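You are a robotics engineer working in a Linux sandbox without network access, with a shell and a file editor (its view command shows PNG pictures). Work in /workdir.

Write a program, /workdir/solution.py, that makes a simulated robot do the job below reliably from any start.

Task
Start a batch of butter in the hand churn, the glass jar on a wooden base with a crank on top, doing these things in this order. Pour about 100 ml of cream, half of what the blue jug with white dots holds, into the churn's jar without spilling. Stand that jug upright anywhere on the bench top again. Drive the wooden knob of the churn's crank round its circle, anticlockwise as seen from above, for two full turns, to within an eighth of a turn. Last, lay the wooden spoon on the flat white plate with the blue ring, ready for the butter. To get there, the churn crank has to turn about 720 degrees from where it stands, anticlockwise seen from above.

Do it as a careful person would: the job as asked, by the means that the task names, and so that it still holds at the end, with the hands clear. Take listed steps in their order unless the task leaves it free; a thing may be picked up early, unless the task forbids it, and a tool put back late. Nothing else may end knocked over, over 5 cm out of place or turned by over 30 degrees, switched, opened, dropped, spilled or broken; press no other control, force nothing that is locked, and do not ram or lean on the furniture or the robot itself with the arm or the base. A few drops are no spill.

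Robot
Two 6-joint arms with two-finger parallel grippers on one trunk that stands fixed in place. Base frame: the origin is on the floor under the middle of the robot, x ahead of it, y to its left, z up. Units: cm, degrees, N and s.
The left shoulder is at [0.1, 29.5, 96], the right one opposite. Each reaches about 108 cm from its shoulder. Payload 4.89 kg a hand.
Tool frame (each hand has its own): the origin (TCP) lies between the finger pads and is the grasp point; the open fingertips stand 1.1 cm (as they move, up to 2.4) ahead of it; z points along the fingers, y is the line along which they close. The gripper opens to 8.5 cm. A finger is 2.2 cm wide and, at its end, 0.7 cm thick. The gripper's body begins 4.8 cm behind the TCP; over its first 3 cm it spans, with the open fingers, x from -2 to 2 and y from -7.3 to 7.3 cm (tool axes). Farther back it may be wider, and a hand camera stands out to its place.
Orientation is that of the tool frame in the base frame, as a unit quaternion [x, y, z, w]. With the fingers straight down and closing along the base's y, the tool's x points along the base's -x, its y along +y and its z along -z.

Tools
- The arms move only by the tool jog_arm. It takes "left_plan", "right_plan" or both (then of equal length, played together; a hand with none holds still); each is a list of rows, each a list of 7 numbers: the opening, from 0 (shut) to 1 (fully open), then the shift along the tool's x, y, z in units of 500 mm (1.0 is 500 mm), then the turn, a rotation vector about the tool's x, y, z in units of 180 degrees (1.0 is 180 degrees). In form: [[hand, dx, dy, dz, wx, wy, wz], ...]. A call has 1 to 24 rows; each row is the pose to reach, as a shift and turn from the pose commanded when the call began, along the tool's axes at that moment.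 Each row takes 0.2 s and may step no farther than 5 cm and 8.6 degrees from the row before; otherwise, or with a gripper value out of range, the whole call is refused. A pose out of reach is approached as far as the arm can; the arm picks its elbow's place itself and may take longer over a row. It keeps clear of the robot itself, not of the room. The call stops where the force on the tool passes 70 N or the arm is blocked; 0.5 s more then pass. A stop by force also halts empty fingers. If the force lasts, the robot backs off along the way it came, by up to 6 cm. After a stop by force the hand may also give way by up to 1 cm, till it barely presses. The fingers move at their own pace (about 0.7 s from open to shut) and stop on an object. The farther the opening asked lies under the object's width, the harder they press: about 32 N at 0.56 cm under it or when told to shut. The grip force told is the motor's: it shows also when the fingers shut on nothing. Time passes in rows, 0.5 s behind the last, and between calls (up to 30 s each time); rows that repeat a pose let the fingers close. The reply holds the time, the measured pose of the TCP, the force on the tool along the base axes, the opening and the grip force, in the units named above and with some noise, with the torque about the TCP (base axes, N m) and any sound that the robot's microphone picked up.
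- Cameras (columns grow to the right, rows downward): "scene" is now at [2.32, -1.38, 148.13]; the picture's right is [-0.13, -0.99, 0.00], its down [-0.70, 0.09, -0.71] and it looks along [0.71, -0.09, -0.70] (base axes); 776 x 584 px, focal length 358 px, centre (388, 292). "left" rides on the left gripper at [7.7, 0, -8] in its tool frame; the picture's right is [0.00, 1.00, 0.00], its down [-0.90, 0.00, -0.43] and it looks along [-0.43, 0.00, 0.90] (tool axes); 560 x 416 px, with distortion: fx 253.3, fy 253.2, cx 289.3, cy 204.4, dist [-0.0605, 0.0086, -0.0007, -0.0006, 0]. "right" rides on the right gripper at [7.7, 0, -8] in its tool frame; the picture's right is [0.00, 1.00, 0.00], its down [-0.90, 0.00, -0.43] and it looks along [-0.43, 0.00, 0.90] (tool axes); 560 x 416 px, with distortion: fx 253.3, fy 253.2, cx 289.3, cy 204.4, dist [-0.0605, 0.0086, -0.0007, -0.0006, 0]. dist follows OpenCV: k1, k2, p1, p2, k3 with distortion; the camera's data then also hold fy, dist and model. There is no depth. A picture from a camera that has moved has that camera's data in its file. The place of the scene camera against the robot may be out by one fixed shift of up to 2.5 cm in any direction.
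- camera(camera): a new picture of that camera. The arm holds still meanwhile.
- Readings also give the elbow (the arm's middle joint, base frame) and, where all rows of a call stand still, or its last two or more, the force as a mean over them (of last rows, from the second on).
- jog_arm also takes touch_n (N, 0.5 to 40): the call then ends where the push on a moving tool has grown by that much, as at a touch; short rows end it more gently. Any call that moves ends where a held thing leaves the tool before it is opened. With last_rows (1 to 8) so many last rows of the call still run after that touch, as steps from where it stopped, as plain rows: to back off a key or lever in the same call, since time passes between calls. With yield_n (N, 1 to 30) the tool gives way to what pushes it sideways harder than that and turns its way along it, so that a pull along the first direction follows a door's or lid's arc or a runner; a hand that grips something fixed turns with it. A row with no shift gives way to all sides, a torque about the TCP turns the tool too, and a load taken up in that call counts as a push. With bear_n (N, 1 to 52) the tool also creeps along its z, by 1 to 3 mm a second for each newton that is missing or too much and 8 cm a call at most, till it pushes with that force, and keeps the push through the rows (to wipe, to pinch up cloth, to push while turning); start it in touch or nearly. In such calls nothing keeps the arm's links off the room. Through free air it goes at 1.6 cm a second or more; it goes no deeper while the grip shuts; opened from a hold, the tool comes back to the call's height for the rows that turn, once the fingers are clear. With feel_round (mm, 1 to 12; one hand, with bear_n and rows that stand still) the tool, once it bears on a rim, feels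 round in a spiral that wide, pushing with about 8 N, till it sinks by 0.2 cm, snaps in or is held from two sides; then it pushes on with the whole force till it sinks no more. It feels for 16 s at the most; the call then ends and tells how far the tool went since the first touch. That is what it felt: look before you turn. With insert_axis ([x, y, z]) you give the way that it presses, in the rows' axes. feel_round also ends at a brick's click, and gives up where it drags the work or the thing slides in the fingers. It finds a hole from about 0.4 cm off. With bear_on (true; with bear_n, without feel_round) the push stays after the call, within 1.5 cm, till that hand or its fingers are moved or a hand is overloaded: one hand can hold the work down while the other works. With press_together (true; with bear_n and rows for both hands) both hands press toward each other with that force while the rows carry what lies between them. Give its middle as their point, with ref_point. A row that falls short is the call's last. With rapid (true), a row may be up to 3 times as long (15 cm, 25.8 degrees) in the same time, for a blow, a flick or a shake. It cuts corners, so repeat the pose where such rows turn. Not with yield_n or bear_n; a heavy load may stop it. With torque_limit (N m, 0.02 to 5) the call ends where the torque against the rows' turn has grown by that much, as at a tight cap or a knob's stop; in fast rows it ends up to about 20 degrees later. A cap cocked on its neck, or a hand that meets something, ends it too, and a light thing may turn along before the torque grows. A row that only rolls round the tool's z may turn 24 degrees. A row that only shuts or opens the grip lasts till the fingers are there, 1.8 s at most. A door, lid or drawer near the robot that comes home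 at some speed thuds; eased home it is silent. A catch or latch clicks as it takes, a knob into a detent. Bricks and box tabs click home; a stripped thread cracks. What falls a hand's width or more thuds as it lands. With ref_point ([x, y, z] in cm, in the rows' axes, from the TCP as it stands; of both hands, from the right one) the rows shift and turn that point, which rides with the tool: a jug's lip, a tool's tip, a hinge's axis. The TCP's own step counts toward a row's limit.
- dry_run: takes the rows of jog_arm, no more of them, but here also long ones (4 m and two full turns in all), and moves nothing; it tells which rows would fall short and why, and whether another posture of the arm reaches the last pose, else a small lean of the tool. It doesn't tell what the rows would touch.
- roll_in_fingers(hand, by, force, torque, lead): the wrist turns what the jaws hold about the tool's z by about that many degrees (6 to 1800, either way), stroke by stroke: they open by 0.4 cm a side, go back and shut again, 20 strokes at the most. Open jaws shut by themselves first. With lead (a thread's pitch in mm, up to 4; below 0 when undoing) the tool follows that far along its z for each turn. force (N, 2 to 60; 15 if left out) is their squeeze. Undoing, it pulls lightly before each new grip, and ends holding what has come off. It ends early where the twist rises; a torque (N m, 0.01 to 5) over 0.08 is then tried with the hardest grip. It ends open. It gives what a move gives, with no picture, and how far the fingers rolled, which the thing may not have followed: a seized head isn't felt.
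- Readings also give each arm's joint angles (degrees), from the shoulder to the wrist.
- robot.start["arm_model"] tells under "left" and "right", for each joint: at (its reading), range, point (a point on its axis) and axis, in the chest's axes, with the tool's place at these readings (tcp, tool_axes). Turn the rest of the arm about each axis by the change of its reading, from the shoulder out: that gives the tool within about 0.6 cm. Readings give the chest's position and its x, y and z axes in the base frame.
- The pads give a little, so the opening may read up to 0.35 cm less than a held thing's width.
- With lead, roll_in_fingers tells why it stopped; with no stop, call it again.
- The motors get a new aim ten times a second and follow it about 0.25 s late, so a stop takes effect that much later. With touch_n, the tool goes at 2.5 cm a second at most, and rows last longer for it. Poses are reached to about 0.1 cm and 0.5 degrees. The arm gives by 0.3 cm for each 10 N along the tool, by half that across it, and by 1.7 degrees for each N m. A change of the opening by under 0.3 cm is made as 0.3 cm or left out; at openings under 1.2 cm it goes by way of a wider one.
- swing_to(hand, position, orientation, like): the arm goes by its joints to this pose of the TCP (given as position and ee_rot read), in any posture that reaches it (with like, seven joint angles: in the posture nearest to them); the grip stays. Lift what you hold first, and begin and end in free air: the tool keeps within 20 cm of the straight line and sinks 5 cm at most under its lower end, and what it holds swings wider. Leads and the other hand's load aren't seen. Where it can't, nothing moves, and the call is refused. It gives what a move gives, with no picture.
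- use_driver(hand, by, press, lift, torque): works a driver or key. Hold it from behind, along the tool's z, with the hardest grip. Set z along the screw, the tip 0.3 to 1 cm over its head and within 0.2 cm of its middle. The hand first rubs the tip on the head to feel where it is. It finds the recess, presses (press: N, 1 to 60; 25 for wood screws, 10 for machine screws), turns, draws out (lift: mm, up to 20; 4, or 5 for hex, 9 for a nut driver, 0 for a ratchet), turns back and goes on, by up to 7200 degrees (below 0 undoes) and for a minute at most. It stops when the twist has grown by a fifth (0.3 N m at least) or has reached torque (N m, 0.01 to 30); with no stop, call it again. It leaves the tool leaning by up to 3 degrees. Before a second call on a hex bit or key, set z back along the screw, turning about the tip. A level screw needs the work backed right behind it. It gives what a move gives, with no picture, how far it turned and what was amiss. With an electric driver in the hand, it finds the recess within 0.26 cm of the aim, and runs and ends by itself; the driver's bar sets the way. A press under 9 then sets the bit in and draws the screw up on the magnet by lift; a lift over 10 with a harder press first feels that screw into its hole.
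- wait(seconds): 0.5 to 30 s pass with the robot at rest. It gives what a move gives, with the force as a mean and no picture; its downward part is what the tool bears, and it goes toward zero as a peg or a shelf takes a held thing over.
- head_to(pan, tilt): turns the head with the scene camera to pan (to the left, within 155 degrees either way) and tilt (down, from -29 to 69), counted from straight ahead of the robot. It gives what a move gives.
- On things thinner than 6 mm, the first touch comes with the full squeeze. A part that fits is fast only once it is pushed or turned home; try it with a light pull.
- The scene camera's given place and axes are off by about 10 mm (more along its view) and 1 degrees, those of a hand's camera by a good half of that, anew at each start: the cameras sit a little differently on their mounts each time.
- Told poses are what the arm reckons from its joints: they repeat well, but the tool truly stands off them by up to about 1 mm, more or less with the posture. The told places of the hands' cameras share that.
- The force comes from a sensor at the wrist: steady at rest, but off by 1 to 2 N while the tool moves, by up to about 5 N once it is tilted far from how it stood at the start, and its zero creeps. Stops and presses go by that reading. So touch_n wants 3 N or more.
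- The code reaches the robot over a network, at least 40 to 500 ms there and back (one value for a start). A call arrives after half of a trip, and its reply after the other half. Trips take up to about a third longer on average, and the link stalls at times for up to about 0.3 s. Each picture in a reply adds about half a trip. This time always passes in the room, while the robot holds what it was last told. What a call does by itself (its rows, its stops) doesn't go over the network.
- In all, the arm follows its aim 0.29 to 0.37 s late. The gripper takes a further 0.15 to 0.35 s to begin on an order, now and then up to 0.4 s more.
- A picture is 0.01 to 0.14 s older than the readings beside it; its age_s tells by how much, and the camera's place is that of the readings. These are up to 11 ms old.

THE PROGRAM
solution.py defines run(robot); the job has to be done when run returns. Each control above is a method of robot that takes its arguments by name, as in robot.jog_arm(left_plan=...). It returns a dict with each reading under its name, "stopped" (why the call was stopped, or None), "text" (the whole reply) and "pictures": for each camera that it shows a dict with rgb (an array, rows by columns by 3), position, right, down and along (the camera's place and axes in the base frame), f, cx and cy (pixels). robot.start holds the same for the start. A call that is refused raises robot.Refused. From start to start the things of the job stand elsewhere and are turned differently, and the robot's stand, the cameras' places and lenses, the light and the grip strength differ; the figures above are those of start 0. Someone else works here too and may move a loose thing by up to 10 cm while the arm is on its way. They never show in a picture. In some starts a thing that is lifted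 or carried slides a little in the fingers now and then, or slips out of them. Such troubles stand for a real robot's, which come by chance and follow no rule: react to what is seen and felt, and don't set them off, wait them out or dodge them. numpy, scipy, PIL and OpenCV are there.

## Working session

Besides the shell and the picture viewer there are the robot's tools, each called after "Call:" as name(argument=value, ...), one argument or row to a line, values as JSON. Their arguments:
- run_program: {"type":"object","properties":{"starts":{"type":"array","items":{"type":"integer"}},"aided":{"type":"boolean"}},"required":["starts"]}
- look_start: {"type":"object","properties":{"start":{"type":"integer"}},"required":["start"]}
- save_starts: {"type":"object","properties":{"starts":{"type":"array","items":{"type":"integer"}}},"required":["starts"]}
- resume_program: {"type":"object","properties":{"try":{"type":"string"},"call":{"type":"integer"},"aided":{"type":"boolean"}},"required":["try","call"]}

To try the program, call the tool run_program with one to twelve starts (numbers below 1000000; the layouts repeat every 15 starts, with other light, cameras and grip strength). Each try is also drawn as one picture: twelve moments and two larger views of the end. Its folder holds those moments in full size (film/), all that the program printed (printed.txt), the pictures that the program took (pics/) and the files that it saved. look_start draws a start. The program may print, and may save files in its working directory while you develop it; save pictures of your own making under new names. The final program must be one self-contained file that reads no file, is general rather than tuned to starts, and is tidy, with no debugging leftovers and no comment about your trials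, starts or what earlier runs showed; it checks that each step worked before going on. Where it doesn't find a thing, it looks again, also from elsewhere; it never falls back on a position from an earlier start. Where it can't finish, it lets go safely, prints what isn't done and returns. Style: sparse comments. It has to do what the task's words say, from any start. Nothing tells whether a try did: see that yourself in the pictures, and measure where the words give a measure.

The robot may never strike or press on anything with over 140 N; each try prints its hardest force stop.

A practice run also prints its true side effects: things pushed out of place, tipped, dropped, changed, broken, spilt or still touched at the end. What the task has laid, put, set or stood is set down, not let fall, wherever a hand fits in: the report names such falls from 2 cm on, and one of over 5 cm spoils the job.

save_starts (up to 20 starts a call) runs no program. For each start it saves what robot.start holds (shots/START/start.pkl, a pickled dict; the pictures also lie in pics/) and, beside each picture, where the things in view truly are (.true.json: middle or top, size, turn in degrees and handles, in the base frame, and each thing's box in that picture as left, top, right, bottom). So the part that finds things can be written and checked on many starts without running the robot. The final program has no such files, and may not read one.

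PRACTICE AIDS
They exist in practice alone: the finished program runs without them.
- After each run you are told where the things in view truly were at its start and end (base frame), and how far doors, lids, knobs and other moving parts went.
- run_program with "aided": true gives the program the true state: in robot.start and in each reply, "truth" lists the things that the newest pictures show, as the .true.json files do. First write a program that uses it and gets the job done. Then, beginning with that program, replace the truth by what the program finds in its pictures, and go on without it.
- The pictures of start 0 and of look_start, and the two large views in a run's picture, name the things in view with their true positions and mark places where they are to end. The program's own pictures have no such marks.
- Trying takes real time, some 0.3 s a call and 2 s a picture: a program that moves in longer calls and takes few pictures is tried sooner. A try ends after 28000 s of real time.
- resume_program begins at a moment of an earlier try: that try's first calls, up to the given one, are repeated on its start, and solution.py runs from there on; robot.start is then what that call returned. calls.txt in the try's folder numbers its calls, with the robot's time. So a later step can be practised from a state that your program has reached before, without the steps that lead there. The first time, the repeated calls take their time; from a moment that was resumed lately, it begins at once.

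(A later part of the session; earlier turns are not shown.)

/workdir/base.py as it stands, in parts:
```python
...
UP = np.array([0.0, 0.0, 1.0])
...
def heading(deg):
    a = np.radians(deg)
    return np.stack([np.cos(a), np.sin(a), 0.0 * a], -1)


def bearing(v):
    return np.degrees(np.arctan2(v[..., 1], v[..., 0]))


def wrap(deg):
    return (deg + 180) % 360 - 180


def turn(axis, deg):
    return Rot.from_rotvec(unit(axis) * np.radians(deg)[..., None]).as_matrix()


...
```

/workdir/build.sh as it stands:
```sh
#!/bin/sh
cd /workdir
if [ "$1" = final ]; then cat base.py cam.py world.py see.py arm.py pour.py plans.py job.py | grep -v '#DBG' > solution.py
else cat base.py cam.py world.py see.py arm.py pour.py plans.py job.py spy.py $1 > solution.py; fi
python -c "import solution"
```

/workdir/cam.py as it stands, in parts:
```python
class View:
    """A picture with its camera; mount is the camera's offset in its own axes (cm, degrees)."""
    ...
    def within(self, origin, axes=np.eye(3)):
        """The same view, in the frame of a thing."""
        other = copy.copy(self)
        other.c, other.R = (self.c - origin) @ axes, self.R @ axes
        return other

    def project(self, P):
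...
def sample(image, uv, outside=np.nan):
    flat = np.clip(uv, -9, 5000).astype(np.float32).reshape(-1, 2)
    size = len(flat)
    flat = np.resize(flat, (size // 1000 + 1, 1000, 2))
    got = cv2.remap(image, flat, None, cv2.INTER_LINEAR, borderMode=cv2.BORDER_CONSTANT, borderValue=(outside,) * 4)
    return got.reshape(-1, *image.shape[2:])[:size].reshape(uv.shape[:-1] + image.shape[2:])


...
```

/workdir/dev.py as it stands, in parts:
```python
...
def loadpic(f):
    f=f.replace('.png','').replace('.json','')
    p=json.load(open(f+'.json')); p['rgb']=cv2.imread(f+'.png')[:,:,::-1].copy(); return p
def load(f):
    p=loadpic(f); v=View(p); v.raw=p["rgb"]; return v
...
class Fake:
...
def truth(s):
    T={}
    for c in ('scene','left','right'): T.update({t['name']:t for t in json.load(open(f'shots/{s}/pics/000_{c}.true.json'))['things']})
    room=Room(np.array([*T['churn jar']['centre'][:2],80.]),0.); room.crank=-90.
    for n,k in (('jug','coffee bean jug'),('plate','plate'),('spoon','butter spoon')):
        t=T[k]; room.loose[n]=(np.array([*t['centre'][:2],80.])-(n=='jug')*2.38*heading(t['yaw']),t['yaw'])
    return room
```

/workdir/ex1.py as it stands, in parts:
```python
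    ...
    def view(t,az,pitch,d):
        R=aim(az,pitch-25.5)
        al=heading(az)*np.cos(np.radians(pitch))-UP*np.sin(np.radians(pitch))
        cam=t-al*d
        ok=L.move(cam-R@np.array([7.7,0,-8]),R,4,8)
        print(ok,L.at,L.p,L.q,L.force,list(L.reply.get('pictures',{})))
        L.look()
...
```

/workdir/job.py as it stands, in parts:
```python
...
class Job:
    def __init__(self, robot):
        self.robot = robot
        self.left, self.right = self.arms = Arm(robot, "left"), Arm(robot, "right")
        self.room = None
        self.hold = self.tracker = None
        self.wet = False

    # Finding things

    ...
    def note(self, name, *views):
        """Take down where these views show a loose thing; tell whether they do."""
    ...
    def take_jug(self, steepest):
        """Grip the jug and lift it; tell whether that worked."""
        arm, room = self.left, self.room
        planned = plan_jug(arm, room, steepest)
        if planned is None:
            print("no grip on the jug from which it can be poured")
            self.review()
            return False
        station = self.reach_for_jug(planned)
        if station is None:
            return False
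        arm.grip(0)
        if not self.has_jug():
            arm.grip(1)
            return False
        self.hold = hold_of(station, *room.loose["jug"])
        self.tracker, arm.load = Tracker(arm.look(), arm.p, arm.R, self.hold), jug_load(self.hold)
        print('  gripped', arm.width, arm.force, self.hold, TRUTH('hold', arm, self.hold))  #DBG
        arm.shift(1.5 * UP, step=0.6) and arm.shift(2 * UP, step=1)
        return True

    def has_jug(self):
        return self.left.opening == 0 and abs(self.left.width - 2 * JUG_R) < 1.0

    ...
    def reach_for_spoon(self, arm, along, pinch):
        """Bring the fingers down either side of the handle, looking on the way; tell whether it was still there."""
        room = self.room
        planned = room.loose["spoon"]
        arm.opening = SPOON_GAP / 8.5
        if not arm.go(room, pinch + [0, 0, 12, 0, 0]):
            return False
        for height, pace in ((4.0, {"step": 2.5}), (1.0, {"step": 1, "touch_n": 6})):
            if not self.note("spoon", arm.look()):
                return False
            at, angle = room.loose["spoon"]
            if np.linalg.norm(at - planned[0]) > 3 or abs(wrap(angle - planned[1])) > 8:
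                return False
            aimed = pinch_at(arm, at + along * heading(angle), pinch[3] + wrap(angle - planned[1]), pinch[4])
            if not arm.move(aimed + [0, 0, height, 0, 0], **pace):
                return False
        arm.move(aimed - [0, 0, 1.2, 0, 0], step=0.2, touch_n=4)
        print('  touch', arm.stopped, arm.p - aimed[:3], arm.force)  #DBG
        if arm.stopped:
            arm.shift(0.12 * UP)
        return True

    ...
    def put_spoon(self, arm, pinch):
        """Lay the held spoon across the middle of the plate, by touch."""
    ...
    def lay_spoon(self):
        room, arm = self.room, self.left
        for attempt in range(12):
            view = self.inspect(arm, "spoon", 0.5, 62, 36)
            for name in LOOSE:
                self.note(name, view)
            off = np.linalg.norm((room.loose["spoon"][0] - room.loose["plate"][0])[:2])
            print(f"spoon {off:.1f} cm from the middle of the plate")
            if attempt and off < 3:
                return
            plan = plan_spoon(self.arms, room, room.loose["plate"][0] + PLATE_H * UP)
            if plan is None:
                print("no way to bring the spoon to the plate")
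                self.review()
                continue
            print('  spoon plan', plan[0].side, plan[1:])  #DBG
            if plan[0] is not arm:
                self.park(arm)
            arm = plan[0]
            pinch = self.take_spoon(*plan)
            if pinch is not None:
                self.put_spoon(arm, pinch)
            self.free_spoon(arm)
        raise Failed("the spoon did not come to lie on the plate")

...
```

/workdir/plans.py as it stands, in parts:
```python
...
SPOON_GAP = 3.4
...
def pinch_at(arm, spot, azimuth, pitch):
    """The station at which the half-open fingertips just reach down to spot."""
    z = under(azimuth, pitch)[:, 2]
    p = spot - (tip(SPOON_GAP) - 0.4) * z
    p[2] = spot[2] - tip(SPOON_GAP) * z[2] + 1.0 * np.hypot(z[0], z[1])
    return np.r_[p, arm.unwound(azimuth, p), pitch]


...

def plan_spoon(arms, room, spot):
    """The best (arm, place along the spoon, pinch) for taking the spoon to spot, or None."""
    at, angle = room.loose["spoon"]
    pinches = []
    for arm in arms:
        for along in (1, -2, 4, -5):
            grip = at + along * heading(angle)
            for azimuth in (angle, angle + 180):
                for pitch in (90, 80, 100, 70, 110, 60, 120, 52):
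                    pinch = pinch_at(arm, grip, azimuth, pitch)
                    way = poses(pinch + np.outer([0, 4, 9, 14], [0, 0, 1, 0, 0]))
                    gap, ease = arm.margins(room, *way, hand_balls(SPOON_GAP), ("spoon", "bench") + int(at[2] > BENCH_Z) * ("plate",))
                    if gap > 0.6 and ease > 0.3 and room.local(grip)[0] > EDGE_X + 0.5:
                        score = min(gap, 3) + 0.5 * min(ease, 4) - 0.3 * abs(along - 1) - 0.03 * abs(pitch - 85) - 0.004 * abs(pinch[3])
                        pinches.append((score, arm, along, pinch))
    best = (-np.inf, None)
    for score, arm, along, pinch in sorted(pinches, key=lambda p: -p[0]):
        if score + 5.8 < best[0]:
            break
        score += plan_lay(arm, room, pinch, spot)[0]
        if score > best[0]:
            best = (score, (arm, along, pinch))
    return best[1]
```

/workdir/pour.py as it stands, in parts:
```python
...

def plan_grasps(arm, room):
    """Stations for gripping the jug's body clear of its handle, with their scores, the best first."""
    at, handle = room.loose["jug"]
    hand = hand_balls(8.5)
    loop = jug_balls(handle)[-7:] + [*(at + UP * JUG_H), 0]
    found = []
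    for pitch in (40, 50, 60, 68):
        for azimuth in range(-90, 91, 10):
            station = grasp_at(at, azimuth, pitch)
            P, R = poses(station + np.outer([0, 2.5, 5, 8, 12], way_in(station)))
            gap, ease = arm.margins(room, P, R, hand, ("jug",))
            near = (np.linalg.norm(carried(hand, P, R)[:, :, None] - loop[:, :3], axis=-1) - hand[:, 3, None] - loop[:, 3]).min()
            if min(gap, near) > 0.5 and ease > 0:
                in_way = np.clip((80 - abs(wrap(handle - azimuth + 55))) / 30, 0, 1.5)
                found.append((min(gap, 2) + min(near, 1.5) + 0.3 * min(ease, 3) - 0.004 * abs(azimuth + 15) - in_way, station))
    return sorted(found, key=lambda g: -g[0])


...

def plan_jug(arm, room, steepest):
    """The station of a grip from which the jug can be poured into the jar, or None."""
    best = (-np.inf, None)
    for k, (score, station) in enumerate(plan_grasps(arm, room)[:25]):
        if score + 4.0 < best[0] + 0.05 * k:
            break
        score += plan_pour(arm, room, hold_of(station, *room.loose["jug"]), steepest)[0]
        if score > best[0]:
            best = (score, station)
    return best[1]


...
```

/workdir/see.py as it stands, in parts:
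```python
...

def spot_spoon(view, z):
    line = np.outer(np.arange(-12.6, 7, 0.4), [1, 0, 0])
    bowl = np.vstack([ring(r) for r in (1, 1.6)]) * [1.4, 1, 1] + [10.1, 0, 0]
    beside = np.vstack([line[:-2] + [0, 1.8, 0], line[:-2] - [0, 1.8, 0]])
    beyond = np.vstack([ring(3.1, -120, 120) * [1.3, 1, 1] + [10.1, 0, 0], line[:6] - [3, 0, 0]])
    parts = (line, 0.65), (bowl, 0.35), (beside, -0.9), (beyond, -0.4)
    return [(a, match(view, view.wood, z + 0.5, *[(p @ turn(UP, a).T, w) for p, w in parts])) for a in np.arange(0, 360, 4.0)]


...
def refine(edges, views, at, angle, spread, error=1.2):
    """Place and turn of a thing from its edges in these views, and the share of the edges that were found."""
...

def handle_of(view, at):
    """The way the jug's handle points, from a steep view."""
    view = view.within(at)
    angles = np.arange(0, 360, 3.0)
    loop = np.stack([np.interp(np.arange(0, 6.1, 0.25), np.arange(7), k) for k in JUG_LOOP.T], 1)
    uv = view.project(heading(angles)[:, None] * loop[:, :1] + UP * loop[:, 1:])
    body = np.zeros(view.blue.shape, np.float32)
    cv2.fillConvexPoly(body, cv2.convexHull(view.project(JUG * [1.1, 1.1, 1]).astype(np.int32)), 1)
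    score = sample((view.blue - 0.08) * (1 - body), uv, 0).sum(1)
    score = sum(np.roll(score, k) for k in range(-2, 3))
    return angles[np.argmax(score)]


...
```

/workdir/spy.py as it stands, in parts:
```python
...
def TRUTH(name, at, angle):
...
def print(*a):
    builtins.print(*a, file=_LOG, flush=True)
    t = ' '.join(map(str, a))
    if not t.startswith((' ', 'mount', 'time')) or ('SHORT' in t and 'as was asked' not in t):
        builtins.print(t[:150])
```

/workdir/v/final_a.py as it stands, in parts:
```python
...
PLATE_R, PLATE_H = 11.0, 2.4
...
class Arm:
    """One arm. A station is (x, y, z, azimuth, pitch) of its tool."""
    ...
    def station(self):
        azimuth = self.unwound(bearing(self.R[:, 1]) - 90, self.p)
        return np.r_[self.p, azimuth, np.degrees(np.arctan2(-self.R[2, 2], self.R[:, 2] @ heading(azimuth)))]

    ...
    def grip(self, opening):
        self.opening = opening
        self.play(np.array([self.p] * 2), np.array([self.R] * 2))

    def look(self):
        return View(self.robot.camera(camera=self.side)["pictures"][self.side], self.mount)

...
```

View /workdir/v/a.png

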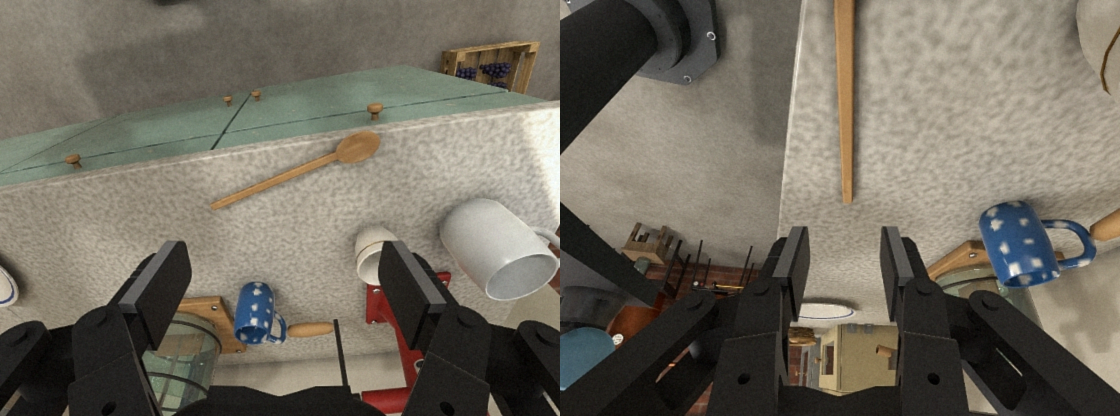

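```bash
cd /workdir && cat > ed.py <<'EOF'
def edit(f,pairs):
    s=open(f).read()
    for a,b in pairs:
        assert s.count(a)==1,(f,s.count(a),a)
        s=s.replace(a,b)
    open(f,'w').write(s)
EOF
python - <<'EOF'
from ed import edit
edit('see.py',[('''def spot_spoon(view, z):
    line =''','''def spoon_parts():
    """Points on the spoon and around it, with the weights for wood seen there."""
    line ='''),
('''    parts = (line, 0.65), (bowl, 0.35), (beside, -0.9), (beyond, -0.4)
    return [(a,''','''    return (line, 0.65), (bowl, 0.35), (beside, -0.9), (beyond, -0.4)


def spot_spoon(view, z):
    parts = spoon_parts()
    return [(a,'''),
('''def handle_of(''','''def spoon_near(view, at, angle):
    """The spoon's place and turn if as much of it as is in the picture lies about there, else None."""
    found, angle, _ = refine(spoon_edges, [view], at, angle, (1, 1, 0.03, 3))
    line, bowl, beside, beyond = (sample(view.wood, view.within(found + 0.5 * UP, turn(UP, angle)).project(points))
                                  for points, _ in spoon_parts())
    if np.isfinite(line).sum() < 15:
        return None
    fit = np.nanmean(np.r_[line, bowl]) - np.nanmean(np.r_[beside, 0]) - 0.5 * np.nanmean(np.r_[beyond, 0])
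    print('  near', round(fit, 2), np.isfinite(line).sum(), found - at, angle)  #DBG
    return (np.r_[found[:2], at[2]], angle) if fit > 0.55 else None


def handle_of(''')])
EOF
cat > t5.py <<'EOF'
from dev import *
import re
for run in sorted(glob.glob('runs/01[89]_*'))+sorted(glob.glob('runs/020_*')):
    s=int(run.split('start')[1])%15
    at,ang=truth(s).loose['spoon']
    F=Fake(s)
    for side in ('left','right'):
        p0=loadpic(f'{run}/pics/000_{side}'); v0=View(p0); A=Arm(F,side)
        fs=sorted(glob.glob(f'{run}/pics/*_{side}.png'))[1:]
        got=0
        for f in fs:
            v=load(f)
            if v.c[2]<103 and np.linalg.norm((v.c-at)[:2])<15 and abs(wrap(2*(bearing(v.R[0])+90-ang)))<12:
                print(f[5:],v.c,end=' '); spoon_near(v,at,ang); got+=1
                if got==1:
                  for d in (-6,6):
                    print('      shifted',d,end=' '); spoon_near(v,at+d*heading(ang),ang)
                if got>=2: break
EOF
python t5.py | cut -c1-130 | head -100
```

```text
018_start10/pics/079_right.png [ 50.41   2.99 101.95]   near 0.99 46 [-0.91 -0.04 -0.01] -8.983494175214513
      shifted -6   near 0.5 34 [ 0.24 -0.23  0.  ] -8.931764292939933
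      shifted 6   near 0.44 49 [ 2.2  -0.49  0.01] -8.744325005802583
018_start10/pics/081_right.png [50.54  2.72 94.08]   near 0.97 38 [-1.8   0.07 -0.02] -8.941828305521145
018_start11/pics/076_left.png [73.84 33.17 99.29]   near 1.0 49 [0.08 0.16 0.02] 78.77585018022808
      shifted -6   near 0.46 49 [0.12 0.8  0.01] 79.45771525669245
      shifted 6   near 0.53 41 [-0.05  0.01  0.01] 79.22067600211524
018_start11/pics/078_left.png [73.82 33.18 91.22]   near 1.0 49 [0.14 0.18 0.06] 78.67672353856884
018_start13/pics/071_left.png [ 54.52  12.18 100.87]   near 0.99 44 [ 0.66 -0.11 -0.  ] -0.2461576359295352
      shifted -6   near 0.53 26 [-0.28 -0.08  0.01] 0.023628992700409024
      shifted 6   near 0.38 49 [-0.   -0.2   0.01] -0.6460680789397533
018_start13/pics/073_left.png [54.55 12.29 92.86]   near 0.98 43 [ 0.82 -0.08 -0.01] -0.30972621005203593
018_start14/pics/077_right.png [60.01 10.43 95.48]   near 0.87 45 [-0.67  0.33 -0.02] -6.449941547655536
      shifted -6   near 0.74 40 [ 3.52 -0.2   0.02] -6.466503653421823
      shifted 6   near 0.4 49 [-0.48  0.36  0.01] -6.4680278617513665
018_start5/pics/071_left.png [56.12 45.86 97.56]   near 0.98 49 [ 0.29 -0.36 -0.01] 105.77773664155603
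      shifted -6   near 0.43 49 [ 0.29 -0.42  0.01] 105.79472093044056
      shifted 6   near 0.56 36 [0.15 0.04 0.01] 106.07867958396592
018_start5/pics/073_left.png [55.98 45.52 89.4 ]   near 0.98 49 [ 0.12 -0.13  0.04] 105.7577525159118
019_start12/pics/038_left.png [ 69.53  41.01 100.91]   near 0.96 49 [ 0.02 -0.03 -0.01] 92.47986089505255
      shifted -6   near 0.41 49 [-0.05 -0.06  0.  ] 92.6048073250828
      shifted 6   near 0.4 49 [0.05 0.   0.01] 92.67097469731137
019_start12/pics/041_left.png [69.72 41.2  92.84]   near 0.95 49 [ 0.02 -0.11 -0.02] 92.60059975446174
019_start6/pics/038_left.png [ 48.96  11.45 102.21]   near 0.99 47 [-0.62 -0.31  0.  ] 17.905119298306104
      shifted -6   near 0.53 37 [1.3  0.32 0.01] 17.801721945343203
      shifted 6   near 0.15 49 [ 0.05 -0.16  0.01] 17.427348870323986
019_start6/pics/041_left.png [49.04 11.5  94.23]   near 1.0 41 [-0.61 -0.27  0.01] 17.818991043721176
019_start7/pics/040_right.png [ 55.1    8.82 100.97]   near 1.0 44 [ 0.55 -0.51  0.01] -1.982040556429987
      shifted -6   near 0.51 29 [ 0.79 -0.5   0.01] -2.408706868202301
      shifted 6   near 0.36 49 [-0.01 -0.44  0.01] -1.6175517036929326
019_start7/pics/042_right.png [55.42  8.78 92.81]   near 1.0 42 [ 0.78 -0.44  0.02] -2.0868012204930024
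019_start8/pics/038_left.png [ 55.79  23.68 102.12]   near 1.0 45 [-0.96 -0.31 -0.01] 10.844841552967853
      shifted -6   near 0.5 32 [ 0.04 -0.21  0.  ] 10.87751585992782
      shifted 6   near 0.36 49 [ 0.01 -0.03  0.  ] 10.8306801632491
019_start8/pics/041_left.png [55.7  23.67 94.17]   near 0.98 38 [-1.64 -0.38 -0.03] 10.880424763951904
019_start9/pics/040_right.png [61.74  5.11 99.15]   near 0.99 49 [ 0.18 -0.33  0.04] -84.30870745903894
      shifted -6   near 0.45 49 [0.18 0.02 0.01] -84.33172106826382
      shifted 6   near 0.41 49 [0.06 0.01 0.01] -84.57651863433753
019_start9/pics/042_right.png [61.31  5.14 91.28]   near 0.99 49 [ 0.15 -0.38  0.15] -84.23521590623172
020_start60/pics/095_right.png [ 54.77   9.48 102.06]   near 0.97 49 [ 0.49 -0.83  0.  ] 168.54207444578543
      shifted -6   near 0.38 49 [-0.46 -0.68  0.  ] 168.73744951971403
      shifted 6   near 0.42 49 [-0.13 -0.64  0.01] 168.43884589548867
020_start60/pics/098_right.png [54.77  9.55 94.15]   near 0.96 49 [ 0.44 -0.71 -0.04] 168.4881116526851
020_start61/pics/092_left.png [ 51.06  16.52 100.93]   near 0.99 49 [ 0.47 -0.19  0.02] 136.87014659279515
      shifted -6   near 0.46 49 [-0.48  0.8   0.01] 137.14127869884538
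      shifted 6   near 0.43 46 [0.04 0.04 0.01] 136.88169356832984
020_start61/pics/094_left.png [50.92 16.44 92.9 ]   near 1.0 49 [ 0.32 -0.22  0.03] 136.88168847388835
020_start62/pics/076_right.png [52.18  0.29 99.23]   near 1.0 40 [-1.17 -0.75 -0.  ] 39.38156161165518
      shifted -6   near 0.85 38 [2.74 2.39 0.01] 39.25127607794394
      shifted 6   near 0.35 49 [-0.13  0.16  0.01] 39.45823904327671
020_start62/pics/078_right.png [51.82  0.03 91.2 ]   near 0.98 42 [-1.53 -1.01 -0.  ] 39.36821592269664
020_start63/pics/074_left.png [ 50.8   14.93 100.99]   near 0.98 49 [-0.12 -0.38  0.03] 169.8170799422137
      shifted -6   near 0.4 49 [ 0.1  -0.55  0.  ] 170.55652537226712
      shifted 6   near 0.42 46 [-0.06 -0.34  0.01] 170.31792636982996
020_start63/pics/076_left.png [50.75 14.98 92.98]   near 0.92 49 [-0.12 -0.39  0.06] 169.89123288030365
020_start64/pics/075_left.png [ 64.36  28.01 100.76]   near 0.98 49 [ 0.53  0.6  -0.02] -122.31999068991064
      shifted -6   near 0.46 49 [-0.42 -0.77  0.  ] -122.25474291819445
      shifted 6   near 0.43 46 [ 0.17 -0.11  0.01] -122.29745104575068
020_start64/pics/077_left.png [64.39 27.92 92.98]   near 0.97 49 [ 0.5   0.63 -0.06] -122.34052497815078
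020_start65/pics/070_left.png [55.79 45.83 97.48]   near 0.99 49 [-0.57  0.95  0.01] 105.98422709005364
      shifted -6   near 0.5 49 [-0.36  0.19  0.01] 105.93455297977039
      shifted 6   near 0.57 37 [-0.27 -0.08  0.01] 105.97793631358999
020_start65/pics/077_left.png [55.84 45.83 97.41]   near 0.99 49 [-0.56  0.92  0.01] 105.967032677295
020_start66/pics/070_left.png [ 48.91  11.55 102.18]   near 0.98 49 [ 1.16 -0.2   0.03] 17.822840139866734
      shifted -6   near 0.58 34 [ 0.3  -0.41  0.  ] 18.302873591951396
      shifted 6   near 0.39 49 [ 0.15 -0.46  0.01] 18.34709816379985
020_start66/pics/072_left.png [49.12 11.53 94.21]   near 0.0 43 [0. 0. 0.] 18.0
020_start67/pics/078_right.png [ 55.21   8.54 100.73]   near 1.0 42 [-0.14  0.71  0.01] -2.2376283866665543
      shifted -6   near 0.49 30 [0.88 0.69 0.01] -2.1286695999192764
      shifted 6   near 0.33 49 [0.02 0.62 0.01] -2.6256275441807473
020_start67/pics/080_right.png [55.3   8.64 92.76]   near 1.0 40 [0.06 0.66 0.04] -2.1343414313325573
```

```bash
cd /workdir && python - <<'EOF'
from ed import edit
edit('see.py',[('if fit > 0.55 else None','if fit > 0.7 else None')])
edit('job.py',[('''        planned = room.loose["spoon"]
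        arm.opening = SPOON_GAP''','''        arm.opening = SPOON_GAP'''),
('''        for height, pace in ((4.0, {"step": 2.5}), (1.0, {"step": 1, "touch_n": 6})):
            if not self.note("spoon", arm.look()):
                return False
            at, angle = room.loose["spoon"]
            if np.linalg.norm(at - planned[0]) > 3 or abs(wrap(angle - planned[1])) > 8:
                return False
            aimed = pinch_at(arm, at + along * heading(angle), pinch[3] + wrap(angle - planned[1]), pinch[4])
''','''        across = pinch[3] - room.loose["spoon"][1]
        for height, pace in ((4.0, {"step": 2.5}), (1.0, {"step": 1, "touch_n": 6})):
            found = spoon_near(arm.look(), *room.loose["spoon"])
            if found is None:
                return False
            at, angle = room.loose["spoon"] = found
            print('  at', TRUTH('spoon', at, angle))  #DBG
            aimed = pinch_at(arm, at + along * heading(angle), angle + across, pinch[4])
'''),
('''        room, arm = self.room, self.left
        for attempt in range(12):''','''        room, arm, missed = self.room, self.left, []
        for attempt in range(12):'''),
('''room.loose["plate"][0] + PLATE_H * UP)
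            if plan is None:''','''room.loose["plate"][0] + PLATE_H * UP, missed)
            if plan is None:'''),
('''            if pinch is not None:
                self.put_spoon(arm, pinch)
''','''            if pinch is None:
                missed.append(plan[2])
            else:
                self.put_spoon(arm, pinch)
'''),
('''        self.wet = False

    # Finding''','''        self.wet, self.missed = False, []

    # Finding'''),
('''        planned = plan_jug(arm, room, steepest)
''','''        planned = plan_jug(arm, room, steepest, self.missed)
'''),
('''        if station is None:
            return False
        arm.grip(0)
        if not self.has_jug():
            arm.grip(1)
            return False
''','''        if station is not None:
            arm.grip(0)
        if not self.has_jug():
            arm.grip(1)
            self.missed.append(planned)
            return False
'''),
])
edit('pour.py',[('''def plan_grasps(arm, room):''','''def doubt(station, missed):
    """The handicap of a grip like those that have come to nothing more than once."""
    alike = sum(abs(wrap(station[3] - other[3])) < 15 and abs(station[4] - other[4]) < 15 for other in missed)
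    return 2.0 * max(alike - 1, 0)


def plan_grasps(arm, room, missed):'''),
('''                found.append((min(gap, 2) + min(near, 1.5) + 0.3 * min(ease, 3) - 0.004 * abs(azimuth + 15) - in_way, station))
''','''                score = min(gap, 2) + min(near, 1.5) + 0.3 * min(ease, 3) - 0.004 * abs(azimuth + 15) - in_way
                found.append((score - doubt(station, missed), station))
'''),
('def plan_jug(arm, room, steepest):','def plan_jug(arm, room, steepest, missed):'),
('plan_grasps(arm, room)[:25]','plan_grasps(arm, room, missed)[:25]')])
edit('plans.py',[('def plan_spoon(arms, room, spot):','def plan_spoon(arms, room, spot, missed):'),
('pinches.append((score, arm, along, pinch))','pinches.append((score - doubt(pinch, missed), arm, along, pinch))')])
EOF
./build.sh && echo ok
```

```text
ok
```

Call:
run_program(
  starts=[65,60,68,69,70,71,72,73],
  aided=true,
)

```text
start 65: the program ran to its end; ended at 187 s after 72 calls; force stops 0; side effects: none; picture: runs/021_start65/film.png
truly, at the start (base frame, cm): coffee bean jug middle [86.2, 24.9, 84.5], turned 36.0 degrees; churn jar middle [93.0, 5.0, 89.3], turned -90.0 degrees; dairy bench top [84.0, -37.0, 80.0], turned -90.0 degrees; churn crank middle [93.0, 1.9, 98.8], turned to 0.0 degrees (shut 0.0, open 360.0); butter spoon middle [59.3, 33.8, 80.4], turned 106.0 degrees; plate middle [69.2, -33.9, 81.2], turned -119.0 degrees
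truly, at the end (base frame, cm): coffee bean jug middle [86.2, 24.8, 84.5], turned 36.0 degrees; churn jar middle [93.0, 5.0, 89.3], turned -90.0 degrees; dairy bench top [84.0, -37.0, 80.0], turned -90.0 degrees; churn crank middle [93.0, 1.9, 98.8], turned to 719.5 degrees (shut 0.0, open 360.0); butter spoon middle [68.9, -33.6, 82.8], turned 106.0 degrees; plate middle [69.2, -33.9, 81.2], turned -119.0 degrees; separator cock middle [80.3, 54.6, 112.2], turned to 0.0 degrees (shut 0.0, open 90.0)
truly, parts that move: churn crank turns from 0 (shut) to 360 (open) degrees: 0 at the start, 0 to 719.5 on the way, 719.5 at the end; separator crank turns from 0 (shut) to 360 (open) degrees: 0 at the start, 0 to 0 on the way, 0 at the end; separator cock turns from 0 (shut) to 90 (open) degrees: 0 at the start, 0 to 0 on the way, 0 at the end; first dairy drawer slides from 0 (shut) to 374 (open) mm: -0 at the start, -0 to -0 on the way, -0 at the end; second dairy drawer slides from 0 (shut) to 374 (open) mm: -0 at the start, -0 to -0 on the way, -0 at the end; cheese press lever turns from 0 (shut) to 108 (open) degrees: -0 at the start, -0 to -0 on the way, -0 at the end; third dairy drawer slides from 0 (shut) to 374 (open) mm: 0 at the start, 0 to 0 on the way, 0 at the end; incubator knob turns from 0 (shut) to 200 (open) degrees: 0 at the start, 0 to 0 on the way, 0 at the end
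96 ml of 201 ml poured
crank turned by 720 degrees
spoon 68.2 cm from the middle of the plate
spoon 0.1 cm from the middle of the plate

start 60: the program ran to its end; ended at 238 s after 111 calls; force stops 0; side effects: none; picture: runs/021_start60/film.png
truly, at the start (base frame, cm): coffee bean jug middle [78.8, 29.0, 84.5], turned 155.0 degrees; churn jar middle [93.0, 10.0, 89.3], turned -90.0 degrees; dairy bench top [84.0, -32.0, 80.0], turned -90.0 degrees; churn crank middle [93.0, 6.9, 98.8], turned to 0.0 degrees (shut 0.0, open 360.0); butter spoon middle [63.1, 8.0, 80.4], turned 169.0 degrees; plate middle [75.3, -22.1, 81.2], turned -110.0 degrees
truly, at the end (base frame, cm): coffee bean jug middle [78.7, 28.7, 84.5], turned 157.0 degrees; churn jar middle [93.0, 10.0, 89.3], turned -90.0 degrees; dairy bench top [84.0, -32.0, 80.0], turned -90.0 degrees; churn crank middle [92.9, 6.9, 98.8], turned to 718.1 degrees (shut 0.0, open 360.0); butter spoon middle [75.3, -21.8, 82.8], turned -161.0 degrees; plate middle [75.3, -22.1, 81.2], turned -110.0 degrees
truly, parts that move: churn crank turns from 0 (shut) to 360 (open) degrees: 0 at the start, 0 to 718.1 on the way, 718.1 at the end; separator crank turns from 0 (shut) to 360 (open) degrees: 0 at the start, 0 to 0 on the way, 0 at the end; separator cock turns from 0 (shut) to 90 (open) degrees: 0 at the start, 0 to 0 on the way, 0 at the end; first dairy drawer slides from 0 (shut) to 374 (open) mm: -0 at the start, -0 to -0 on the way, -0 at the end; second dairy drawer slides from 0 (shut) to 374 (open) mm: -0 at the start, -0 to -0 on the way, -0 at the end; cheese press lever turns from 0 (shut) to 108 (open) degrees: -0 at the start, -0 to -0 on the way, -0 at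 the end; third dairy drawer slides from 0 (shut) to 374 (open) mm: 0 at the start, 0 to 0 on the way, 0 at the end; incubator knob turns from 0 (shut) to 200 (open) degrees: 0 at the start, 0 to 0 on the way, 0 at the end
92 ml of 202 ml poured
crank turned by 718 degrees
spoon 32.1 cm from the middle of the plate
spoon 0.5 cm from the middle of the plate

start 68: the program ran to its end; ended at 184 s after 71 calls; force stops 0; side effects: none; picture: runs/021_start68/film.png
truly, at the start (base frame, cm): coffee bean jug middle [70.4, 39.2, 84.5], turned 144.0 degrees; churn jar middle [88.0, 10.0, 89.3], turned -90.0 degrees; dairy bench top [79.0, -32.0, 80.0], turned -90.0 degrees; churn crank middle [88.0, 6.9, 98.8], turned to 0.0 degrees (shut 0.0, open 360.0); butter spoon middle [62.3, 24.8, 80.4], turned 10.0 degrees; plate middle [61.0, -6.8, 81.2], turned 25.0 degrees
truly, at the end (base frame, cm): coffee bean jug middle [70.4, 39.2, 84.5], turned 143.0 degrees; churn jar middle [88.0, 10.0, 89.3], turned -90.0 degrees; dairy bench top [79.0, -32.0, 80.0], turned -90.0 degrees; churn crank middle [87.7, 6.9, 98.8], turned to 715.3 degrees (shut 0.0, open 360.0); butter spoon middle [60.8, -6.2, 82.8], turned 11.0 degrees; plate middle [61.0, -6.8, 81.2], turned 25.0 degrees; separator cock middle [75.3, 59.6, 112.2], turned to 0.0 degrees (shut 0.0, open 90.0)
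truly, parts that move: churn crank turns from 0 (shut) to 360 (open) degrees: 0 at the start, 0 to 715.3 on the way, 715.3 at the end; separator crank turns from 0 (shut) to 360 (open) degrees: 0 at the start, 0 to 0 on the way, 0 at the end; separator cock turns from 0 (shut) to 90 (open) degrees: 0 at the start, 0 to 0 on the way, 0 at the end; first dairy drawer slides from 0 (shut) to 374 (open) mm: -0 at the start, -0 to -0 on the way, -0 at the end; second dairy drawer slides from 0 (shut) to 374 (open) mm: -0 at the start, -0 to -0 on the way, -0 at the end; cheese press lever turns from 0 (shut) to 108 (open) degrees: -0 at the start, -0 to -0 on the way, -0 at the end
88 ml of 200 ml poured
  SHORT left 142.1 None [ 82.34   4.   115.45] [ 82.13   3.43 115.46] 0.447688216280732 [ 0.3 -2.  -0.3]
crank turned by 715 degrees
spoon 31.2 cm from the middle of the plate
spoon 0.4 cm from the middle of the plate

start 69: the program ran to its end; ended at 236 s after 92 calls; force stops 0; side effects: none; picture: runs/021_start69/film.png
truly, at the start (base frame, cm): coffee bean jug middle [82.4, 32.9, 84.5], turned -144.0 degrees; churn jar middle [93.0, 10.0, 89.3], turned -90.0 degrees; dairy bench top [84.0, -32.0, 80.0], turned -90.0 degrees; churn crank middle [93.0, 6.9, 98.8], turned to 0.0 degrees (shut 0.0, open 360.0); butter spoon middle [59.9, 19.6, 80.4], turned -84.0 degrees; plate middle [81.9, -29.3, 81.2], turned 103.0 degrees
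truly, at the end (base frame, cm): coffee bean jug middle [83.6, 28.3, 84.5], turned -158.0 degrees; churn jar middle [93.0, 10.0, 89.3], turned -90.0 degrees; dairy bench top [84.0, -32.0, 80.0], turned -90.0 degrees; churn crank middle [93.0, 6.9, 98.8], turned to 720.2 degrees (shut 0.0, open 360.0); butter spoon middle [81.2, -29.0, 82.8], turned -83.0 degrees; plate middle [81.9, -29.3, 81.2], turned 103.0 degrees
truly, parts that move: churn crank turns from 0 (shut) to 360 (open) degrees: 0 at the start, 0 to 720.2 on the way, 720.2 at the end; separator crank turns from 0 (shut) to 360 (open) degrees: 0 at the start, 0 to 0 on the way, 0 at the end; separator cock turns from 0 (shut) to 90 (open) degrees: 0 at the start, 0 to 0 on the way, 0 at the end; first dairy drawer slides from 0 (shut) to 374 (open) mm: -0 at the start, -0 to -0 on the way, -0 at the end; second dairy drawer slides from 0 (shut) to 374 (open) mm: -0 at the start, -0 to -0 on the way, -0 at the end; cheese press lever turns from 0 (shut) to 108 (open) degrees: -0 at the start, -0 to -0 on the way, -0 at the end; third dairy drawer slides from 0 (shut) to 374 (open) mm: 0 at the start, 0 to 0 on the way, 0 at the end; incubator knob turns from 0 (shut) to 200 (open) degrees: 0 at the start, 0 to 0 on the way, 0 at the end
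  SHORT left 32.2 stopped in row 10 (left hand): the held thing left the tool; the commanded pose is now the measured one [81.54 26.86 96.9 ] [ 90.58 
the jug slipped out of the fingers
100 ml of 194 ml poured
crank turned by 720 degrees
spoon 53.3 cm from the middle of the plate
spoon 0.6 cm from the middle of the plate

start 70: the program ran to its end; ended at 217 s after 86 calls; force stops 0; side effects: none; picture: runs/021_start70/film.png
truly, at the start (base frame, cm): coffee bean jug middle [50.8, 38.2, 84.5], turned -130.0 degrees; churn jar middle [83.0, 5.0, 89.3], turned -90.0 degrees; dairy bench top [74.0, -37.0, 80.0], turned -90.0 degrees; churn crank middle [83.0, 1.9, 98.8], turned to 0.0 degrees (shut 0.0, open 360.0); butter spoon middle [57.2, 1.8, 80.4], turned -9.0 degrees; plate middle [62.3, -23.9, 81.2], turned -119.0 degrees
truly, at the end (base frame, cm): coffee bean jug middle [51.0, 38.0, 84.5], turned -126.0 degrees; churn jar middle [83.0, 5.0, 89.3], turned -90.0 degrees; dairy bench top [74.0, -37.0, 80.0], turned -90.0 degrees; churn crank middle [82.8, 1.9, 98.8], turned to 716.3 degrees (shut 0.0, open 360.0); butter spoon middle [62.3, -23.6, 82.8], turned -8.0 degrees; plate middle [62.3, -23.9, 81.2], turned -119.0 degrees; separator cock middle [70.3, 54.6, 112.2], turned to 0.0 degrees (shut 0.0, open 90.0); incubator knob middle [71.7, -67.0, 107.5], turned to 0.0 degrees (shut 0.0, open 200.0)
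truly, parts that move: churn crank turns from 0 (shut) to 360 (open) degrees: 0 at the start, 0 to 716.3 on the way, 716.3 at the end; incubator knob turns from 0 (shut) to 200 (open) degrees: 0 at the start, 0 to 0 on the way, 0 at the end; separator crank turns from 0 (shut) to 360 (open) degrees: 0 at the start, 0 to 0 on the way, 0 at the end; separator cock turns from 0 (shut) to 90 (open) degrees: 0 at the start, 0 to 0 on the way, 0 at the end; first dairy drawer slides from 0 (shut) to 374 (open) mm: -0 at the start, -0 to -0 on the way, -0 at the end; cheese press lever turns from 0 (shut) to 108 (open) degrees: -0 at the start, -0 to -0 on the way, -0 at the end; second dairy drawer slides from 0 (shut) to 374 (open) mm: -0 at the start, -0 to -0 on the way, -0 at the end
94 ml of 201 ml poured
crank turned by 717 degrees
spoon 26.0 cm from the middle of the plate
  SHORT left 172.0 stopped in row 6 (left hand): the held thing left the tool; the commanded pose is now the measured one [58.    1.57 86.79] [58.03  
spoon 25.9 cm from the middle of the plate
spoon 0.2 cm from the middle of the plate

start 71: the program ran to its end; ended at 202 s after 71 calls; force stops 0; side effects: none; picture: runs/021_start71/film.png
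truly, at the start (base frame, cm): coffee bean jug middle [54.6, 37.3, 84.5], turned 70.0 degrees; churn jar middle [88.0, 15.0, 89.3], turned -90.0 degrees; dairy bench top [79.0, -27.0, 80.0], turned -90.0 degrees; churn crank middle [88.0, 11.9, 98.8], turned to 0.0 degrees (shut 0.0, open 360.0); butter spoon middle [71.5, 21.9, 80.4], turned 79.0 degrees; plate middle [62.9, -15.8, 81.2], turned 126.0 degrees
truly, at the end (base frame, cm): coffee bean jug middle [54.6, 37.3, 84.5], turned 70.0 degrees; churn jar middle [88.0, 15.0, 89.3], turned -90.0 degrees; dairy bench top [79.0, -27.0, 80.0], turned -90.0 degrees; churn crank middle [88.0, 11.9, 98.8], turned to 719.4 degrees (shut 0.0, open 360.0); butter spoon middle [63.0, -15.2, 82.8], turned 79.0 degrees; plate middle [62.9, -15.8, 81.2], turned 126.0 degrees; separator cock middle [75.3, 64.6, 112.2], turned to 0.0 degrees (shut 0.0, open 90.0); incubator knob middle [76.7, -57.0, 107.5], turned to 0.0 degrees (shut 0.0, open 200.0)
truly, parts that move: churn crank turns from 0 (shut) to 360 (open) degrees: 0 at the start, 0 to 719.4 on the way, 719.4 at the end; incubator knob turns from 0 (shut) to 200 (open) degrees: 0 at the start, 0 to 0 on the way, 0 at the end; separator crank turns from 0 (shut) to 360 (open) degrees: 0 at the start, 0 to 0 on the way, 0 at the end; separator cock turns from 0 (shut) to 90 (open) degrees: 0 at the start, 0 to 0 on the way, 0 at the end; first dairy drawer slides from 0 (shut) to 374 (open) mm: -0 at the start, -0 to -0 on the way, -0 at the end; second dairy drawer slides from 0 (shut) to 374 (open) mm: -0 at the start, -0 to -0 on the way, -0 at the end; cheese press lever turns from 0 (shut) to 108 (open) degrees: -0 at the start, -0 to -0 on the way,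 -0 at the end
101 ml of 198 ml poured
crank turned by 719 degrees
spoon 38.2 cm from the middle of the plate
spoon 0.5 cm from the middle of the plate

start 72: the program ran to its end; ended at 188 s after 72 calls; force stops 0; side effects: none; picture: runs/021_start72/film.png
truly, at the start (base frame, cm): coffee bean jug middle [64.1, 4.4, 84.5], turned -169.0 degrees; churn jar middle [83.0, 10.0, 89.3], turned -90.0 degrees; dairy bench top [74.0, -32.0, 80.0], turned -90.0 degrees; churn crank middle [83.0, 6.9, 98.8], turned to 0.0 degrees (shut 0.0, open 360.0); butter spoon middle [70.5, 27.8, 80.4], turned 93.0 degrees; plate middle [68.7, -26.7, 81.2], turned 72.0 degrees
truly, at the end (base frame, cm): coffee bean jug middle [64.0, 4.5, 84.5], turned -169.0 degrees; churn jar middle [83.0, 10.0, 89.3], turned -90.0 degrees; dairy bench top [74.0, -32.0, 80.0], turned -90.0 degrees; churn crank middle [82.9, 6.9, 98.8], turned to 718.9 degrees (shut 0.0, open 360.0); butter spoon middle [68.2, -26.3, 82.8], turned 123.0 degrees; plate middle [68.7, -26.7, 81.2], turned 72.0 degrees; separator cock middle [70.3, 59.6, 112.2], turned to 0.0 degrees (shut 0.0, open 90.0); incubator knob middle [71.7, -62.0, 107.5], turned to 0.0 degrees (shut 0.0, open 200.0)
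truly, parts that move: churn crank turns from 0 (shut) to 360 (open) degrees: 0 at the start, 0 to 718.9 on the way, 718.9 at the end; incubator knob turns from 0 (shut) to 200 (open) degrees: 0 at the start, 0 to 0 on the way, 0 at the end; separator crank turns from 0 (shut) to 360 (open) degrees: 0 at the start, 0 to 0 on the way, 0 at the end; separator cock turns from 0 (shut) to 90 (open) degrees: 0 at the start, 0 to 0 on the way, 0 at the end; second dairy drawer slides from 0 (shut) to 374 (open) mm: -0 at the start, -0 to -0 on the way, -0 at the end; cheese press lever turns from 0 (shut) to 108 (open) degrees: -0 at the start, -0 to -0 on the way, -0 at the end; first dairy drawer slides from 0 (shut) to 374 (open) mm: -0 at the start, -0 to -0 on the way, -0 at the end; third dairy drawer slides from 0 (shut) to 374 (open) mm: 0 at the start, 0 to 0 on the way, 0 at the end
100 ml of 199 ml poured
crank turned by 719 degrees
spoon 54.2 cm from the middle of the plate
spoon 0.3 cm from the middle of the plate

start 73: the program ran to its end; ended at 200 s after 71 calls; force stops 0; side effects: none; picture: runs/021_start73/film.png
truly, at the start (base frame, cm): coffee bean jug middle [78.0, 25.9, 84.5], turned 10.0 degrees; churn jar middle [93.0, 10.0, 89.3], turned -90.0 degrees; dairy bench top [84.0, -32.0, 80.0], turned -90.0 degrees; churn crank middle [93.0, 6.9, 98.8], turned to 0.0 degrees (shut 0.0, open 360.0); butter spoon middle [63.0, 12.3, 80.4], turned 0.0 degrees; plate middle [70.0, -14.0, 81.2], turned -102.0 degrees
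truly, at the end (base frame, cm): coffee bean jug middle [78.1, 25.9, 84.5], turned 10.0 degrees; churn jar middle [93.0, 10.0, 89.3], turned -90.0 degrees; dairy bench top [84.0, -32.0, 80.0], turned -90.0 degrees; churn crank middle [92.8, 6.9, 98.8], turned to 717.2 degrees (shut 0.0, open 360.0); butter spoon middle [69.8, -13.6, 82.8], turned 0.0 degrees; plate middle [70.0, -14.0, 81.2], turned -102.0 degrees
truly, parts that move: churn crank turns from 0 (shut) to 360 (open) degrees: 0 at the start, 0 to 717.2 on the way, 717.2 at the end; separator crank turns from 0 (shut) to 360 (open) degrees: 0 at the start, 0 to 0 on the way, 0 at the end; separator cock turns from 0 (shut) to 90 (open) degrees: 0 at the start, 0 to 0 on the way, 0 at the end; first dairy drawer slides from 0 (shut) to 374 (open) mm: -0 at the start, -0 to -0 on the way, -0 at the end; second dairy drawer slides from 0 (shut) to 374 (open) mm: -0 at the start, -0 to -0 on the way, -0 at the end; cheese press lever turns from 0 (shut) to 108 (open) degrees: -0 at the start, -0 to -0 on the way, -0 at the end
95 ml of 201 ml poured
crank turned by 717 degrees
spoon 26.9 cm from the middle of the plate
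spoon 0.3 cm from the middle of the plate
```

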